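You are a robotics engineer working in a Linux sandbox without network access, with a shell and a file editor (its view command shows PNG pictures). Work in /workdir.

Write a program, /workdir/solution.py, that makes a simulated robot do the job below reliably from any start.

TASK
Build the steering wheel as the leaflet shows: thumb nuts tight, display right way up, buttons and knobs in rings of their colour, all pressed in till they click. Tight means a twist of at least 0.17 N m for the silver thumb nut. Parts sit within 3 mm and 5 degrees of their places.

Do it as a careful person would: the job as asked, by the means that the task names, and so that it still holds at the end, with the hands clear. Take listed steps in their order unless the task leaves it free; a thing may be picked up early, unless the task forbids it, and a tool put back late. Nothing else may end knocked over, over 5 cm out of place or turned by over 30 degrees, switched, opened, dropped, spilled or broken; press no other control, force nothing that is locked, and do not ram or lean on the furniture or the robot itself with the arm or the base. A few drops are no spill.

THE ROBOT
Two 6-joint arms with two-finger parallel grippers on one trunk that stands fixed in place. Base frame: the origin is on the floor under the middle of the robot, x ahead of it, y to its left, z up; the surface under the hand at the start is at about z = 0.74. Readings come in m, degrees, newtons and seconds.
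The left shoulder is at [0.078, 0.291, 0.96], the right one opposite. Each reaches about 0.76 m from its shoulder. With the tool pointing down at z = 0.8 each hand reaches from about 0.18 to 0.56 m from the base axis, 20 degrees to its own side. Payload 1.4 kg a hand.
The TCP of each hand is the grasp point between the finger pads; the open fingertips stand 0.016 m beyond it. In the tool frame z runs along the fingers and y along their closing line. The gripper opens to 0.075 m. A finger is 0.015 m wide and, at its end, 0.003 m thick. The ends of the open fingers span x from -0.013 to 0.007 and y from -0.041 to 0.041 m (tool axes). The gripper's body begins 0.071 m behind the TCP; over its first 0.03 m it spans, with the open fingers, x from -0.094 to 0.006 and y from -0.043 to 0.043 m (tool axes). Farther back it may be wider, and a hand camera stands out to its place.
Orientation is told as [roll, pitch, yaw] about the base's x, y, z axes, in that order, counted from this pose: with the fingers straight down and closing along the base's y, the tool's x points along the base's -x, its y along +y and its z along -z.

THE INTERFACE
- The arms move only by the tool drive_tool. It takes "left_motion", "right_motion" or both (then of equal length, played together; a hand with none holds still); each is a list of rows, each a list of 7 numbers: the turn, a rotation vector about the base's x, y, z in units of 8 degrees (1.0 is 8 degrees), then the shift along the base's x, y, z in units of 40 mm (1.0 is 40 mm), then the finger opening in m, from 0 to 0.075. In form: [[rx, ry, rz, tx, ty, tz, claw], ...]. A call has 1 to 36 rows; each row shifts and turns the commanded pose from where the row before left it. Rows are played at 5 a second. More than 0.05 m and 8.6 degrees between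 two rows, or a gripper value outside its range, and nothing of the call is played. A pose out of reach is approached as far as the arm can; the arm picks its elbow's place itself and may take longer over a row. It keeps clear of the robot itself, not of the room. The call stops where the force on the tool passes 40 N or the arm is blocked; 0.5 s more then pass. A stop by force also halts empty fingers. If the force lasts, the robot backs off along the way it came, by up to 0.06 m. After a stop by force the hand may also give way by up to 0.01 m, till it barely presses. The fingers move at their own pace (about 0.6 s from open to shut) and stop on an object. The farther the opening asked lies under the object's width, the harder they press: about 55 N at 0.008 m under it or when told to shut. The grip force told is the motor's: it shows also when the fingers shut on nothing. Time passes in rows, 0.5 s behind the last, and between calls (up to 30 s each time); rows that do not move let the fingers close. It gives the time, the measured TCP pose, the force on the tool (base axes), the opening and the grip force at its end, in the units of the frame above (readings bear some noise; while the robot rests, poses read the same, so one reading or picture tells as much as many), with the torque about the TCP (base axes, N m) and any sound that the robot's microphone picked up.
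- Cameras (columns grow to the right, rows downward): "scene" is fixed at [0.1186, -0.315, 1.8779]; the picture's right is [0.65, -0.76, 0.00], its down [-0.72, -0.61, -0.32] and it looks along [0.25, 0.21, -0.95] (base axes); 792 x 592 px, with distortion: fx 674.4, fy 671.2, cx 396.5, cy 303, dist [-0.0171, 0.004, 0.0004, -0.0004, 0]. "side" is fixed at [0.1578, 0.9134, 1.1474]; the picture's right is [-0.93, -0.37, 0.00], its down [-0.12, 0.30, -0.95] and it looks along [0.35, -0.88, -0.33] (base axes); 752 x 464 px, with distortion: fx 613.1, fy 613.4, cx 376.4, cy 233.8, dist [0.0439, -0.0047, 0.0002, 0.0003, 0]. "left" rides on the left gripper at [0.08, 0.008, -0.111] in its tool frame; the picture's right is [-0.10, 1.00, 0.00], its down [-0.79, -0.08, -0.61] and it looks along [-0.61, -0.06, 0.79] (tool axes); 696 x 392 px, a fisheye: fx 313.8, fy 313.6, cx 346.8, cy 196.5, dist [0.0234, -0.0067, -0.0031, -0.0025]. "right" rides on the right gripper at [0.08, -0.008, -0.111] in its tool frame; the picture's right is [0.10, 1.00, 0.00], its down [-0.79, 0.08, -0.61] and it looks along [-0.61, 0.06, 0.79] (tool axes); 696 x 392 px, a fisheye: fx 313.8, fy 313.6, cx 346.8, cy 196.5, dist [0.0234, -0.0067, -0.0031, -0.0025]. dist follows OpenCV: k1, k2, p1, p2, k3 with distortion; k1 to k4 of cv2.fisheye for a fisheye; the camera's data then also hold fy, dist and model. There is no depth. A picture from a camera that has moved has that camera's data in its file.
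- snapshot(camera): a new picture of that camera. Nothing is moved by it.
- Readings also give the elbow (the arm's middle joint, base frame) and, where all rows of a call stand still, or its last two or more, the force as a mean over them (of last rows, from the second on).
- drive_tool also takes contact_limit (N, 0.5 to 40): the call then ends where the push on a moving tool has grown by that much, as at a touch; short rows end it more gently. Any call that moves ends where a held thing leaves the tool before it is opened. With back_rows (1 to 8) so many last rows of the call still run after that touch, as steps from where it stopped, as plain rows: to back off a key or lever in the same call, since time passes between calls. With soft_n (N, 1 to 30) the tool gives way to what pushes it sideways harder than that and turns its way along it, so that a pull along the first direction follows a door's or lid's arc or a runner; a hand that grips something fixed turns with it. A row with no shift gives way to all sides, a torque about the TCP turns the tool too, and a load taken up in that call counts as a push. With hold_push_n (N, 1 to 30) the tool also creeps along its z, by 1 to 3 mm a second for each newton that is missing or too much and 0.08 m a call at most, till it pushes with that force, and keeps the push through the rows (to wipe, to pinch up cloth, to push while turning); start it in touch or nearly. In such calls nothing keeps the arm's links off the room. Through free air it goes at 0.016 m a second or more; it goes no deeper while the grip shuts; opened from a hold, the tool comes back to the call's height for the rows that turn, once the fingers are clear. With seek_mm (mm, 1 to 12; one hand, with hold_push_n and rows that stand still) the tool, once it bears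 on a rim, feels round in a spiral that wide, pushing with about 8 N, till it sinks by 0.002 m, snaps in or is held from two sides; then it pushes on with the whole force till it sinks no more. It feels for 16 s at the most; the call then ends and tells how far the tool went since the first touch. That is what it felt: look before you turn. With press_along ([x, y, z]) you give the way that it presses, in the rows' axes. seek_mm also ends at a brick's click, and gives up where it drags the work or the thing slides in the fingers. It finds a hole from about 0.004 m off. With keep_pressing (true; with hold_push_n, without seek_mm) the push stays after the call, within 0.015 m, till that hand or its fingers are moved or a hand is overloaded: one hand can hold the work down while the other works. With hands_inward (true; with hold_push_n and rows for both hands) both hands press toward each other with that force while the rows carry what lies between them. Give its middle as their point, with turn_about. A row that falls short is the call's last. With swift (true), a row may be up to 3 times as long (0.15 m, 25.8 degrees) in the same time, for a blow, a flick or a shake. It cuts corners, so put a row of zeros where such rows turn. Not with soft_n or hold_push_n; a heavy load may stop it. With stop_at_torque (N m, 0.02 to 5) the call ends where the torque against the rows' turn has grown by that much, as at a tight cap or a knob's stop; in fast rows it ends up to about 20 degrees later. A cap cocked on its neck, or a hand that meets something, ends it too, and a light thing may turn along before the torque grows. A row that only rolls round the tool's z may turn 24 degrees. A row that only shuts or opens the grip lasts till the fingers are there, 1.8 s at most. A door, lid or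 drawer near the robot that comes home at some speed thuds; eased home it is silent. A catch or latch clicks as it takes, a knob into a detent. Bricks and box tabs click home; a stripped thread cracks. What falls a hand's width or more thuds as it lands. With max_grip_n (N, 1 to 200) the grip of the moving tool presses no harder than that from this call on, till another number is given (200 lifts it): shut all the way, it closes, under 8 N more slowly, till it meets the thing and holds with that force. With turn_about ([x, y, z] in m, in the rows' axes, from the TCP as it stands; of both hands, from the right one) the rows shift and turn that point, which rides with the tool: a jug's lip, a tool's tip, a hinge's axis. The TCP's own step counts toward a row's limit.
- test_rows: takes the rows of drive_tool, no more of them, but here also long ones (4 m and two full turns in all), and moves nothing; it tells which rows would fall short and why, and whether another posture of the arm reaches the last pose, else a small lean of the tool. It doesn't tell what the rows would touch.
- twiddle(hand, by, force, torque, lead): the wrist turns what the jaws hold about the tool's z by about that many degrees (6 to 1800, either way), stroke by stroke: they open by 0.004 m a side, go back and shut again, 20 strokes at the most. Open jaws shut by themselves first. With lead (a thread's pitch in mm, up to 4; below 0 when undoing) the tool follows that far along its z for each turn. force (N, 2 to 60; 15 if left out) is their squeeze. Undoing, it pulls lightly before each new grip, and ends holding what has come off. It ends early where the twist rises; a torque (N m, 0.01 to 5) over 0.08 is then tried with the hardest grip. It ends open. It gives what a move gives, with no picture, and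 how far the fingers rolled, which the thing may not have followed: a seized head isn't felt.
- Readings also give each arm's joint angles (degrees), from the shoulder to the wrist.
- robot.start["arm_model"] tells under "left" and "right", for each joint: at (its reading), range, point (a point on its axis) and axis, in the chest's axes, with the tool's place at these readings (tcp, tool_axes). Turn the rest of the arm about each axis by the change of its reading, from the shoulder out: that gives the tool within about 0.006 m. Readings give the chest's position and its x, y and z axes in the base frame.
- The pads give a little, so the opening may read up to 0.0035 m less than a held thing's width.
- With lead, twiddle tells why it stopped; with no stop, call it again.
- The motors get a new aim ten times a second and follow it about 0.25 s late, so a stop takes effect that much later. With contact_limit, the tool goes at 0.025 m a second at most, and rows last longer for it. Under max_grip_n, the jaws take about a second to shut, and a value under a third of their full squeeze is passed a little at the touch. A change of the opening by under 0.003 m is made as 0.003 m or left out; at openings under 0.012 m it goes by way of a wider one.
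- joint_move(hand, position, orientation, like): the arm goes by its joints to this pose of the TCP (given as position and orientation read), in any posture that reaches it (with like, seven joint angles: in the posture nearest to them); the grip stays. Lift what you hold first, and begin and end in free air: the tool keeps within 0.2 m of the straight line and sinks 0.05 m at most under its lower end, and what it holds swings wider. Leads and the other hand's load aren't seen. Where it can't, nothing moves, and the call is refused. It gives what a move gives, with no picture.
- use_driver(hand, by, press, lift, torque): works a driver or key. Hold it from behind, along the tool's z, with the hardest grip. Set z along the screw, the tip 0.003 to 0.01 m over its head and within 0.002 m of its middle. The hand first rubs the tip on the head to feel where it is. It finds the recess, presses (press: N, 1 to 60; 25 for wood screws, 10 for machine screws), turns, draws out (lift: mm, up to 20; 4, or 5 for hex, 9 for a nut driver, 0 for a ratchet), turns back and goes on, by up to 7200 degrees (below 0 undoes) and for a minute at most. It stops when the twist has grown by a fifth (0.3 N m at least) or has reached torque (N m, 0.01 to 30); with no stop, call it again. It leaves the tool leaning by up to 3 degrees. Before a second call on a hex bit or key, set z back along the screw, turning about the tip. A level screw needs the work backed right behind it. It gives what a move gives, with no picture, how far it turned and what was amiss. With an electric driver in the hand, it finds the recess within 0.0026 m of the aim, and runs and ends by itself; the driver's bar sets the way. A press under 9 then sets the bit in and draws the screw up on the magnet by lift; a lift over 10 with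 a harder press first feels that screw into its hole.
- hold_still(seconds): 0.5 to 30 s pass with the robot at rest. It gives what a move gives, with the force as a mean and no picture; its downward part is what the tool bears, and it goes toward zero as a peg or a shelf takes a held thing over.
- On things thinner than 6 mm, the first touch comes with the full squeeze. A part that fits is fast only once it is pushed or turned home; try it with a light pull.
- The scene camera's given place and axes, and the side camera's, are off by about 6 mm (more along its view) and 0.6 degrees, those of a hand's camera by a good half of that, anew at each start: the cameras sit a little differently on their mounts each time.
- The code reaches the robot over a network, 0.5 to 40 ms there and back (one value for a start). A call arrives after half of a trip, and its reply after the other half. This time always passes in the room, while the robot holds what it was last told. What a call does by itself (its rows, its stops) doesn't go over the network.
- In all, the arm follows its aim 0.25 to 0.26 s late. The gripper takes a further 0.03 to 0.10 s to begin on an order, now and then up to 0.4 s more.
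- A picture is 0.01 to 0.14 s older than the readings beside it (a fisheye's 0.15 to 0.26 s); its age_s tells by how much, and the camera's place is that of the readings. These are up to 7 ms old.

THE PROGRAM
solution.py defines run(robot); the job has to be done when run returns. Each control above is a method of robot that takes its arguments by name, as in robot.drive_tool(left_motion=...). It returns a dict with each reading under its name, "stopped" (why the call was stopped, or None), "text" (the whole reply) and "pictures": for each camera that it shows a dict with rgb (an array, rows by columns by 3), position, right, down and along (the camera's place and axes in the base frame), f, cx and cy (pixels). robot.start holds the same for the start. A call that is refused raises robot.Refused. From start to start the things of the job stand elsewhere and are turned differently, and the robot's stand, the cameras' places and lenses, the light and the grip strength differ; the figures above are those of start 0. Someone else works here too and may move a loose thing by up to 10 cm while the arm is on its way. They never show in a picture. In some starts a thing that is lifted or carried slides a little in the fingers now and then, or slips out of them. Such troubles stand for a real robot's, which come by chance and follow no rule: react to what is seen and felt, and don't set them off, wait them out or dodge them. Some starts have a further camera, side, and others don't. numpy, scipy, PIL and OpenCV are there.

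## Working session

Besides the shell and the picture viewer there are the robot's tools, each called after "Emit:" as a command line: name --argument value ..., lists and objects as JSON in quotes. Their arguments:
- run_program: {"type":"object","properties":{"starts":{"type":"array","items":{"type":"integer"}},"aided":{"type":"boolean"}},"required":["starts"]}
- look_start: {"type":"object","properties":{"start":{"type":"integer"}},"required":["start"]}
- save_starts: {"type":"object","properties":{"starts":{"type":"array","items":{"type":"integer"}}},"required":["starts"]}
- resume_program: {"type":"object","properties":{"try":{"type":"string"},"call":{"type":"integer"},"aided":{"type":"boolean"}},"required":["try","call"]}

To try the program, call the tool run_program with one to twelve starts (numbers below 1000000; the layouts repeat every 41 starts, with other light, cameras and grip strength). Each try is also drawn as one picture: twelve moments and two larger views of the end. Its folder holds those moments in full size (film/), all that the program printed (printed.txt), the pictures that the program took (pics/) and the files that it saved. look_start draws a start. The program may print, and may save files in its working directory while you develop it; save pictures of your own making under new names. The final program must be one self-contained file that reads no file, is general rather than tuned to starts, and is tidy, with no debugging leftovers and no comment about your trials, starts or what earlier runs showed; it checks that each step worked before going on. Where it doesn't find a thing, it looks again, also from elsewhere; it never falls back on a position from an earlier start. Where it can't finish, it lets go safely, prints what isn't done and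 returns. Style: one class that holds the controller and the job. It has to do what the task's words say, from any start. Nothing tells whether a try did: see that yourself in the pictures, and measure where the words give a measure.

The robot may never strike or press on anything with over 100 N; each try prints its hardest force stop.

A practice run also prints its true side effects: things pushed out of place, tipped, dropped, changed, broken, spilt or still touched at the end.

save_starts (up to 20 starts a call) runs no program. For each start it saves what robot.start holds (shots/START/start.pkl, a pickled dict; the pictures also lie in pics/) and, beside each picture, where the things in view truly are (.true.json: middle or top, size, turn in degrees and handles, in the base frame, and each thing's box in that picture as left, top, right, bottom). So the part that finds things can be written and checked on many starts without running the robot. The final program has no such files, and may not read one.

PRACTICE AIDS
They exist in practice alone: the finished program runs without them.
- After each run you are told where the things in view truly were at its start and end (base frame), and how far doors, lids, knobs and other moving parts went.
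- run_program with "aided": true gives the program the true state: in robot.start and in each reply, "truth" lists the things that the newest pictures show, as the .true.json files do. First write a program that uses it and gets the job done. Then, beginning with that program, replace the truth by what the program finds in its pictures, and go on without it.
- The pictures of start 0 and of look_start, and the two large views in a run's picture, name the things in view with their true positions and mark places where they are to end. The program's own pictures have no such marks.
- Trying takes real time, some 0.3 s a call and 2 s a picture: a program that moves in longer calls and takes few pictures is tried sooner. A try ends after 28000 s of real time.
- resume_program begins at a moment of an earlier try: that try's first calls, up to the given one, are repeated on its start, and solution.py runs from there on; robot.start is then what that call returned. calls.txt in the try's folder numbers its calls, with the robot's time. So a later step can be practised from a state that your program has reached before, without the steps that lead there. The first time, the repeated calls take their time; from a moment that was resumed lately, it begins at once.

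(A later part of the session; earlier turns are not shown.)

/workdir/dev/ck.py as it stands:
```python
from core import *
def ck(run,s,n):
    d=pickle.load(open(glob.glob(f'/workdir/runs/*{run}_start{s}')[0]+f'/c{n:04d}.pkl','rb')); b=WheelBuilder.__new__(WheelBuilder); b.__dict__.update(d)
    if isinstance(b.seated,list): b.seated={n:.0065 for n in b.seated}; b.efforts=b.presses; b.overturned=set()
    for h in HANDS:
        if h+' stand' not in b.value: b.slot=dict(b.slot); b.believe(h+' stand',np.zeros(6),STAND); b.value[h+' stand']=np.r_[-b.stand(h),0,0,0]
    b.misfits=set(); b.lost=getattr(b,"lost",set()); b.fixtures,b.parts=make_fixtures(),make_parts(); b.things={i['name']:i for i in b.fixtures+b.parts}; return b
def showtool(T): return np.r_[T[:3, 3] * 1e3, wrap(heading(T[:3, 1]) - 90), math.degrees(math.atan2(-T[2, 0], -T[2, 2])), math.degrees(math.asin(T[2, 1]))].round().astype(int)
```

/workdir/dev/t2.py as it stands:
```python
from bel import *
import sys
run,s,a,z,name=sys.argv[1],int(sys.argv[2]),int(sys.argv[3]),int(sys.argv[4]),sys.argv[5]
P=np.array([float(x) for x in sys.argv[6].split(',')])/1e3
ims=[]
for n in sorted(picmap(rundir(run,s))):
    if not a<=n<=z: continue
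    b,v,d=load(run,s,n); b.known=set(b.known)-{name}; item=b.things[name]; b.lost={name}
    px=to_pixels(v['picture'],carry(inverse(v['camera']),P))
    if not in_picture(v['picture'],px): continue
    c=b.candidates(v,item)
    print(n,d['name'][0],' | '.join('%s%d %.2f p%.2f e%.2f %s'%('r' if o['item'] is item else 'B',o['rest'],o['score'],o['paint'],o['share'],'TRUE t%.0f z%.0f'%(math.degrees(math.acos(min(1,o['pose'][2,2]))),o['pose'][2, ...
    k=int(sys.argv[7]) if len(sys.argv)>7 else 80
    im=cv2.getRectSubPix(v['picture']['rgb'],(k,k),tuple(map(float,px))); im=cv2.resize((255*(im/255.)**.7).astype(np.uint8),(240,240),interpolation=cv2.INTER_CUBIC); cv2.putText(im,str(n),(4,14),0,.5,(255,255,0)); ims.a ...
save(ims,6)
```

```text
truly, at the end (base frame, m): shift paddle bar middle [0.486, -0.095, 0.782], turned -90.0 degrees; wheel spacer middle [0.478, -0.095, 0.791], turned -90.0 degrees; steering wheel plate middle [0.498, -0.095, 0.801], turned -90.0 degrees; clamp plate middle [0.479, -0.095, 0.81], turned -90.0 degrees; silver thumb nut middle [0.545, -0.083, 0.803], turned -147.0 degrees; silver thumb nut middle [0.489, -0.087, 0.819], turned -42.0 degrees; silver thumb nut middle [0.634, -0.184, 0.746], turned -2.0 degrees; red push button middle [0.548, 0.003, 0.797], turned -75.0 degrees; yellow push button middle [0.558, -0.03, 0.795], turned -139.0 degrees; white push button middle [-0.111, -0.436, 0.012], turned -94.0 degrees; green push button middle [0.548, -0.193, 0.797], turned 173.0 degrees; orange push button middle [0.558, -0.16, 0.795], turned 137.0 degrees; blue push button middle [0.523, -0.157, 0.8], turned -92.0 degrees; purple rotary knob middle [0.543, -0.176, 0.808], turned -132.0 degrees; gold rotary knob middle [0.452, -0.149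, 0.813], turned -127.0 degrees; dash display middle [0.282, -0.569, 0.752], turned 120.0 degrees
nut 3 is not where it was.
Trouble: the thumb nut 3 is not where it was.
GIVE UP thumb nut 3
Trouble: the white button slipped out of the fingers.
Trouble: the orange button does not sit at its seat.
Trouble: the seat of the red button does not show.
Trouble: something is in the way under the red button.
Trouble: the green button slipped out of the fingers.
Trouble: the white button is not where it was.
Trouble: the orange button is not where it was.
Trouble: the seat of the red button does not show.
Trouble: the seat of the green button does not show.
Trouble: the fingers did not shut on the white button.
Trouble: the orange button is not where it was.
Trouble: the seat of the red button does not show.
Trouble: the red button slipped out of the fingers.
Trouble: the seat of the green button does not show.
Trouble: the white button is not where it was.
Trouble: the orange button is not where it was.
Trouble: the white button is not where it was.
Trouble: the white button is not where it was.
GIVE UP white button
Trouble: the purple knob slipped out of the fingers.
Trouble: the seat of the gold knob does not show.
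Trouble: the purple knob is not where it was.
Trouble: the purple knob is not where it was.
Trouble: the purple knob is not where it was.
Trouble: the purple knob is not where it was.
Trouble: the purple knob is not where it was.
GIVE UP purple knob
Trouble: the display slipped out of the fingers.
Trouble: the display slipped out of the fingers.
Trouble: the seat of the display does not show.
Trouble: the seat of the display does not show.
Trouble: the display slipped out of the fingers.
Trouble: the display slipped out of the fingers.
GIVE UP display
Trouble: the left grip slipped out of the fingers.
Trouble: the seat of the right grip does not show.
Trouble: the left grip does not show under the fingers.
Trouble: the seat of the right grip does not show.
Trouble: the left grip does not show under the fingers.
Trouble: the seat of the right grip does not show.
Trouble: the left grip does not show under the fingers.
Trouble: the seat of the right grip does not show.
Trouble: the right grip slipped out of the fingers.
Trouble: the left grip does not show under the fingers.
Trouble: something is in the way under the right grip.
Trouble: the left grip does not show under the fingers.
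Trouble: the seat of the right grip does not show.
Trouble: the right grip slipped out of the fingers.
GIVE UP left grip
GIVE UP right grip
The steering wheel is built.

start 56: the program ran to its end; ended at 3074 s after 1674 calls; force stops 0; side effects: none; picture: runs/033_start56/film.png
truly, at the start (base frame, m): shift paddle bar middle [0.378, 0.246, 0.764], turned -96.0 degrees; wheel spacer middle [0.432, -0.536, 0.747], turned 160.0 degrees; steering wheel plate middle [0.548, 0.301, 0.764], turned -81.0 degrees; clamp plate middle [0.34, -0.355, 0.744], turned 80.0 degrees; silver thumb nut middle [0.434, 0.061, 0.746], turned -168.0 degrees; silver thumb nut middle [0.42, -0.014, 0.746], turned -71.0 degrees; silver thumb nut middle [0.42, -0.09, 0.746], turned 44.0 degrees; red push button middle [0.353, -0.089, 0.758], turned -92.0 degrees; yellow push button middle [0.413, 0.114, 0.749], turned 27.0 degrees; white push button middle [0.286, -0.095, 0.749], turned 39.0 degrees; green push button middle [0.333, 0.105, 0.749], turned 172.0 degrees; orange push button middle [0.406, -0.264, 0.749], turned -119.0 degrees; blue push button middle [0.288, 0.005, 0.749], turned 119.0 degrees; purple rotary knob middle [0.548, -0.358, 0.755], turned -90.0 degrees; gold rotary knob middle [0.51, -0.544, 0.751], turned 24.0 degrees; dash display middle [0.615, -0.388, 0.756], turned -90.0 degrees
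truly, at the end (base frame, m): shift paddle bar middle [0.537, -0.046, 0.782], turned -90.0 degrees; wheel spacer middle [0.529, -0.045, 0.791], turned -90.0 degrees; steering wheel plate middle [0.548, -0.046, 0.8], turned -90.0 degrees; clamp plate middle [0.529, -0.045, 0.806], turned -89.0 degrees; silver thumb nut middle [0.547, -0.018, 0.822], turned -171.0 degrees; silver thumb nut middle [0.563, -0.072, 0.814], turned 16.0 degrees; silver thumb nut middle [0.511, -0.045, 0.816], turned 43.0 degrees; red push button middle [0.598, 0.053, 0.803], turned 117.0 degrees; yellow push button middle [0.608, 0.02, 0.803], turned 168.0 degrees; white push button middle [0.498, 0.277, 0.749], turned 53.0 degrees; green push button middle [0.6, -0.143, 0.803], turned -151.0 degrees; orange push button middle [0.609, -0.11, 0.803], turned -170.0 degrees; blue push button middle [0.573, -0.107, 0.803], turned -137.0 degrees; purple rotary knob middle [0.5, 0.008, 0.805], turned -83.0 degrees; gold rotary knob middle [0.501, -0.1, 0.805], turned 88.0 degrees; dash display middle [0.599, -0.045, 0.806], turned -90.0 degrees
Trouble: the clamp plate slipped out of the fingers.
Trouble: the thumb nut 1 slipped out of the fingers.
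Trouble: the fingers did not shut on the thumb nut 1.
Trouble: the thumb nut 1 does not go in.
Trouble: the thumb nut 1 does not sit at its seat.
Trouble: the thumb nut 1 is not where it was.
Trouble: the thumb nut 1 is not where it was.
GIVE UP thumb nut 1
Trouble: the white button slipped out of the fingers.
Trouble: the red button slipped out of the fingers.
Trouble: the green button does not show under the fingers.
Trouble: no hand reaches the white button.
Trouble: no hand reaches the white button.
Trouble: no hand reaches the white button.
Trouble: no hand reaches the white button.
Trouble: no hand reaches the white button.
GIVE UP white button
Trouble: the purple knob slipped out of the fingers.
Trouble: the purple knob does not show under the fingers.
Trouble: the display slipped out of the fingers.
Trouble: the right grip slipped out of the fingers.
The steering wheel is built.

start 58: the program ran to its end; ended at 4323 s after 2258 calls; force stops 0; side effects: wheel purple on the floor; picture: runs/033_start58/film.png
truly, at the start (base frame, m): shift paddle bar middle [0.27, 0.385, 0.764], turned -105.0 degrees; wheel spacer middle [0.366, -0.108, 0.747], turned -102.0 degrees; steering wheel plate middle [0.54, 0.396, 0.764], turned -105.0 degrees; clamp plate middle [0.259, -0.242, 0.744], turned -95.0 degrees; silver thumb nut middle [0.367, 0.151, 0.746], turned 100.0 degrees; silver thumb nut middle [0.388, 0.097, 0.746], turned 139.0 degrees; silver thumb nut middle [0.389, -0.015, 0.746], turned -74.0 degrees; red push button middle [0.219, -0.044, 0.749], turned -178.0 degrees; yellow push button middle [0.278, 0.245, 0.749], turned -136.0 degrees; white push button middle [0.371, -0.19, 0.749], turned 18.0 degrees; green push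 button middle [0.386, 0.215, 0.749], turned 152.0 degrees; orange push button middle [0.275, -0.162, 0.749], turned 102.0 degrees; blue push button middle [0.353, 0.049, 0.749], turned -132.0 degrees; purple rotary knob middle [0.502, -0.297, 0.755], turned -83.0 degrees; gold rotary knob middle [0.432, -0.446, 0.751], turned -76.0 degrees; dash display middle [0.572, -0.318, 0.756], turned -83.0 degrees
truly, at the end (base frame, m): shift paddle bar middle [0.487, 0.054, 0.782], turned -90.0 degrees; wheel spacer middle [0.478, 0.055, 0.791], turned -90.0 degrees; steering wheel plate middle [0.498, 0.055, 0.8], turned -89.0 degrees; clamp plate middle [0.479, 0.055, 0.806], turned -90.0 degrees; silver thumb nut middle [0.543, 0.065, 0.808], turned 169.0 degrees; silver thumb nut middle [0.39, 0.103, 0.751], turned -119.0 degrees; silver thumb nut middle [0.497, 0.082, 0.822], turned -97.0 degrees; red push button middle [0.547, 0.154, 0.803], turned -171.0 degrees; yellow push button middle [0.557, 0.122, 0.803], turned 127.0 degrees; white push button middle [0.522, 0.118, 0.803], turned 174.0 degrees; green push button middle [0.551, -0.042, 0.803], turned 176.0 degrees; orange push button middle [0.561, -0.008, 0.803], turned -109.0 degrees; blue push button middle [0.524, -0.006, 0.803], turned 84.0 degrees; purple rotary knob middle [0.263, 0.038, 0.011], turned -127.0 degrees; gold rotary knob middle [0.452, 0.0, 0.805], turned -37.0 degrees; dash display middle [0.31, 0.587, 0.752], turned 42.0 degrees
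Trouble: the paddle bar does not sit at its seat.
Trouble: the paddle bar is not where it was.
Trouble: the clamp plate slipped out of the fingers.
Trouble: the thumb nut 3 slipped out of the fingers.
Trouble: the fingers did not shut on the thumb nut 3.
Trouble: the thumb nut 3 is not where it was.
Trouble: the thumb nut 3 is not where it was.
Trouble: the thumb nut 3 is not where it was.
Trouble: the thumb nut 3 is not where it was.
GIVE UP thumb nut 3
Trouble: the blue button slipped out of the fingers.
Trouble: the yellow button does not sit at its seat.
Trouble: the seat of the orange button does not show.
Trouble: the red button slipped out of the fingers.
Trouble: the red button slipped out of the fingers.
Trouble: the red button does not sit at its seat.
Trouble: the fingers did not shut on the red button.
Trouble: the red button is not where it was.
Trouble: the red button is not where it was.
GIVE UP red button
Trouble: the purple knob slipped out of the fingers.
Trouble: the seat of the gold knob does not show.
Trouble: the purple knob does not show under the fingers.
Trouble: the fingers did not shut on the purple knob.
Trouble: the purple knob slipped out of the fingers.
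Trouble: the purple knob is not where it was.
Trouble: the purple knob is not where it was.
GIVE UP purple knob
Trouble: the display slipped out of the fingers.
Trouble: the seat of the display does not show.
Trouble: the seat of the display does not show.
Trouble: the seat of the display does not show.
Trouble: the seat of the display does not show.
Trouble: the seat of the display does not show.
GIVE UP display
Trouble: the left grip slipped out of the fingers.
Trouble: the left grip does not show under the fingers.
Trouble: the left grip does not show under the fingers.
Trouble: the left grip does not show under the fingers.
Trouble: the left grip is not where it was.
Trouble: the left grip does not show under the fingers.
GIVE UP left grip
The steering wheel is built.

start 59: the program ran to its end; ended at 2845 s after 1549 calls; force stops 0; side effects: none; picture: runs/033_start59/film.png
truly, at the start (base frame, m): shift paddle bar middle [0.377, 0.164, 0.764], turned -87.0 degrees; wheel spacer middle [0.363, -0.414, 0.747], turned 138.0 degrees; steering wheel plate middle [0.535, 0.166, 0.764], turned -90.0 degrees; clamp plate middle [0.658, -0.292, 0.744], turned -89.0 degrees; silver thumb nut middle [0.406, -0.085, 0.746], turned 138.0 degrees; silver thumb nut middle [0.407, -0.285, 0.746], turned 15.0 degrees; silver thumb nut middle [0.407, -0.21, 0.746], turned 64.0 degrees; red push button middle [0.338, -0.169, 0.758], turned -90.0 degrees; yellow push button middle [0.308, 0.081, 0.749], turned -71.0 degrees; white push button middle [0.338, -0.217, 0.758], turned -90.0 degrees; green push button middle [0.283, -0.043, 0.749], turned -154.0 degrees; orange push button middle [0.317, -0.313, 0.749], turned -138.0 degrees; blue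 push button middle [0.292, -0.217, 0.749], turned 139.0 degrees; purple rotary knob middle [0.45, -0.451, 0.751], turned -4.0 degrees; gold rotary knob middle [0.347, -0.54, 0.751], turned -29.0 degrees; dash display middle [0.577, -0.506, 0.756], turned -90.0 degrees
truly, at the end (base frame, m): shift paddle bar middle [0.537, -0.145, 0.782], turned -90.0 degrees; wheel spacer middle [0.529, -0.145, 0.791], turned -90.0 degrees; steering wheel plate middle [0.548, -0.145, 0.8], turned -89.0 degrees; clamp plate middle [0.529, -0.146, 0.806], turned -89.0 degrees; silver thumb nut middle [0.547, -0.118, 0.822], turned 128.0 degrees; silver thumb nut middle [0.523, -0.238, 0.795], turned -10.0 degrees; silver thumb nut middle [0.511, -0.145, 0.816], turned 56.0 degrees; red push button middle [0.597, -0.046, 0.803], turned -138.0 degrees; yellow push button middle [0.608, -0.079, 0.803], turned 80.0 degrees; white push button middle [0.572, -0.083, 0.803], turned -15.0 degrees; green push button middle [0.6, -0.242, 0.803], turned 155.0 degrees; orange push button middle [0.609, -0.209, 0.803], turned 27.0 degrees; blue push button middle [0.573, -0.207, 0.803], turned 173.0 degrees; purple rotary knob middle [0.5, -0.092, 0.805], turned 51.0 degrees; gold rotary knob middle [0.501, -0.2, 0.805], turned 21.0 degrees; dash display middle [0.599, -0.144, 0.806], turned -89.0 degrees
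Trouble: the paddle bar slipped out of the fingers.
Trouble: the thumb nut 1 slipped out of the fingers.
Trouble: the fingers did not shut on the thumb nut 1.
Trouble: the thumb nut 1 is not where it was.
Trouble: the thumb nut 1 is not where it was.
Trouble: the thumb nut 1 is not where it was.
Trouble: the thumb nut 1 is not where it was.
GIVE UP thumb nut 1
Trouble: the white button slipped out of the fingers.
Trouble: the orange button slipped out of the fingers.
Trouble: the purple knob slipped out of the fingers.
Trouble: the display slipped out of the fingers.
Trouble: the left grip slipped out of the fingers.
Trouble: the left grip does not show under the fingers.
Trouble: the left grip does not show under the fingers.
Trouble: the left grip does not show under the fingers.
Trouble: the left grip does not show under the fingers.
Trouble: the left grip is not where it was.
GIVE UP left grip
The steering wheel is built.

start 60: the program ran to its end; ended at 4376 s after 2297 calls; force stops 0; side effects: none; picture: runs/033_start60/film.png
truly, at the start (base frame, m): shift paddle bar middle [0.37, 0.251, 0.764], turned -98.0 degrees; wheel spacer middle [0.622, -0.158, 0.747], turned 113.0 degrees; steering wheel plate middle [0.566, 0.268, 0.764], turned -111.0 degrees; clamp plate middle [0.331, -0.312, 0.744], turned 116.0 degrees; silver thumb nut middle [0.402, 0.077, 0.746], turned -65.0 degrees; silver thumb nut middle [0.424, -0.167, 0.746], turned -96.0 degrees; silver thumb nut middle [0.408, -0.107, 0.746], turned 21.0 degrees; red push button middle [0.338, -0.069, 0.758], turned -90.0 degrees; yellow push button middle [0.269, 0.061, 0.749], turned 160.0 degrees; white push button middle [0.338, -0.217, 0.749], turned -73.0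 degrees; green push button middle [0.281, 0.007, 0.749], turned -142.0 degrees; orange push button middle [0.412, -0.344, 0.749], turned 149.0 degrees; blue push button middle [0.387, 0.008, 0.749], turned -14.0 degrees; purple rotary knob middle [0.551, -0.386, 0.755], turned -80.0 degrees; gold rotary knob middle [0.488, -0.569, 0.751], turned -130.0 degrees; dash display middle [0.623, -0.403, 0.756], turned -80.0 degrees
truly, at the end (base frame, m): shift paddle bar middle [0.537, -0.046, 0.782], turned -90.0 degrees; wheel spacer middle [0.528, -0.045, 0.791], turned -90.0 degrees; steering wheel plate middle [0.547, -0.046, 0.8], turned -90.0 degrees; clamp plate middle [0.529, -0.046, 0.806], turned -90.0 degrees; silver thumb nut middle [0.347, -0.373, 0.751], turned 169.0 degrees; silver thumb nut middle [0.528, -0.095, 0.808], turned -7.0 degrees; silver thumb nut middle [0.545, -0.052, 0.816], turned -43.0 degrees; red push button middle [0.598, 0.052, 0.804], turned -113.0 degrees; yellow push button middle [0.721, -0.098, 0.749], turned -69.0 degrees; white push button middle [0.573, 0.016, 0.803], turned 144.0 degrees; green push button middle [0.598, -0.144, 0.803], turned -147.0 degrees; orange push button middle [0.608, -0.111, 0.803], turned -128.0 degrees; blue push button middle [0.519, 0.047, 0.793], turned 82.0 degrees; purple rotary knob middle [0.589, -0.05, 0.751], turned -11.0 degrees; gold rotary knob middle [0.5, -0.099, 0.805], turned -71.0 degrees; dash display middle [0.639, -0.108, 0.752], turned -117.0 degrees
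Trouble: the clamp plate slipped out of the fingers.
Trouble: the thumb nut 3 slipped out of the fingers.
Trouble: the thumb nut 3 went on upside down.
Trouble: the thumb nut 3 is not where it was.
Trouble: the fingers did not shut on the thumb nut 3.
Trouble: the thumb nut 3 is not where it was.
Trouble: the thumb nut 3 is not where it was.
GIVE UP thumb nut 3
Trouble: the blue button slipped out of the fingers.
Trouble: the yellow button slipped out of the fingers.
Trouble: the orange button does not sit at its seat.
Trouble: the seat of the red button does not show.
Trouble: the blue button is not where it was.
Trouble: no hand reaches the yellow button.
Trouble: the orange button does not sit at its seat.
Trouble: the seat of the red button does not show.
Trouble: the blue button is not where it was.
Trouble: no hand reaches the yellow button.
Trouble: the red button does not sit at its seat.
Trouble: the blue button is not where it was.
Trouble: the yellow button does not show under the fingers.
Trouble: the fingers did not shut on the red button.
Trouble: the blue button is not where it was.
Trouble: no hand reaches the yellow button.
Trouble: the red button is not where it was.
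Trouble: the blue button is not where it was.
Trouble: the yellow button does not show under the fingers.
Trouble: the red button is not where it was.
GIVE UP blue button
GIVE UP yellow button
GIVE UP red button
Trouble: the purple knob slipped out of the fingers.
Trouble: the purple knob is not where it was.
Trouble: the purple knob is not where it was.
Trouble: the purple knob is not where it was.
Trouble: the purple knob is not where it was.
Trouble: the purple knob is not where it was.
GIVE UP purple knob
Trouble: the display slipped out of the fingers.
Trouble: the display is not where it was.
Trouble: the display is not where it was.
Trouble: the display is not where it was.
Trouble: the display does not show under the fingers.
Trouble: the display does not show under the fingers.
GIVE UP display
Trouble: the left grip slipped out of the fingers.
The steering wheel is built.

start 61: the program ran to its end; ended at 2579 s after 1422 calls; force stops 3, the hardest at 45 N; side effects: none; picture: runs/033_start61/film.png
truly, at the start (base frame, m): shift paddle bar middle [0.218, 0.159, 0.764], turned -83.0 degrees; wheel spacer middle [0.568, -0.472, 0.747], turned -73.0 degrees; steering wheel plate middle [0.486, 0.082, 0.764], turned -98.0 degrees; clamp plate middle [0.512, -0.151, 0.744], turned -153.0 degrees; silver thumb nut middle [0.317, -0.07, 0.746], turned 111.0 degrees; silver thumb nut middle [0.329, -0.276, 0.746], turned -52.0 degrees; silver thumb nut middle [0.294, -0.152, 0.746], turned 143.0 degrees; red push button middle [0.238, -0.169, 0.758], turned -90.0 degrees; yellow push button middle [0.239, 0.021, 0.749], turned 178.0 degrees; white push button middle [0.295, -0.204, 0.749], turned -134.0 degrees; green push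 button middle [0.183, -0.067, 0.749], turned 132.0 degrees; orange push button middle [0.201, -0.344, 0.749], turned -142.0 degrees; blue push button middle [0.238, -0.121, 0.758], turned -90.0 degrees; purple rotary knob middle [0.275, -0.599, 0.751], turned -63.0 degrees; gold rotary knob middle [0.345, -0.641, 0.751], turned 76.0 degrees; dash display middle [0.477, -0.515, 0.756], turned -90.0 degrees
truly, at the end (base frame, m): shift paddle bar middle [0.437, -0.145, 0.782], turned -90.0 degrees; wheel spacer middle [0.429, -0.145, 0.791], turned -89.0 degrees; steering wheel plate middle [0.448, -0.145, 0.8], turned -90.0 degrees; clamp plate middle [0.429, -0.145, 0.806], turned -89.0 degrees; silver thumb nut middle [0.447, -0.118, 0.822], turned 100.0 degrees; silver thumb nut middle [0.447, -0.172, 0.822], turned -48.0 degrees; silver thumb nut middle [0.411, -0.145, 0.816], turned -155.0 degrees; red push button middle [0.498, -0.046, 0.803], turned -43.0 degrees; yellow push button middle [0.508, -0.079, 0.803], turned -127.0 degrees; white push button middle [0.472, -0.083, 0.803], turned 168.0 degrees; green push button middle [0.5, -0.242, 0.803], turned -176.0 degrees; orange push button middle [0.509, -0.209, 0.803], turned -124.0 degrees; blue push button middle [0.473, -0.207, 0.803], turned -132.0 degrees; purple rotary knob middle [0.4, -0.09, 0.813], turned -37.0 degrees; gold rotary knob middle [0.401, -0.199, 0.805], turned 127.0 degrees; dash display middle [0.595, -0.322, 0.762], turned -96.0 degrees
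Trouble: the paddle bar slipped out of the fingers.
Trouble: the thumb nut 3 slipped out of the fingers.
Trouble: the blue button slipped out of the fingers.
Trouble: the orange button slipped out of the fingers.
Trouble: the purple knob slipped out of the fingers.
Trouble: the purple knob does not sit at its seat.
Trouble: the purple knob did not click.
Trouble: the purple knob did not click.
Trouble: the purple knob did not click.
Trouble: the purple knob is not where it was.
GIVE UP purple knob
Trouble: the display slipped out of the fingers.
Trouble: the fingers did not shut on the display.
Trouble: the display does not show under the fingers.
Trouble: the display does not show under the fingers.
Trouble: the display does not show under the fingers.
Trouble: the display does not show under the fingers.
GIVE UP display
Trouble: the right grip slipped out of the fingers.
The steering wheel is built.
```

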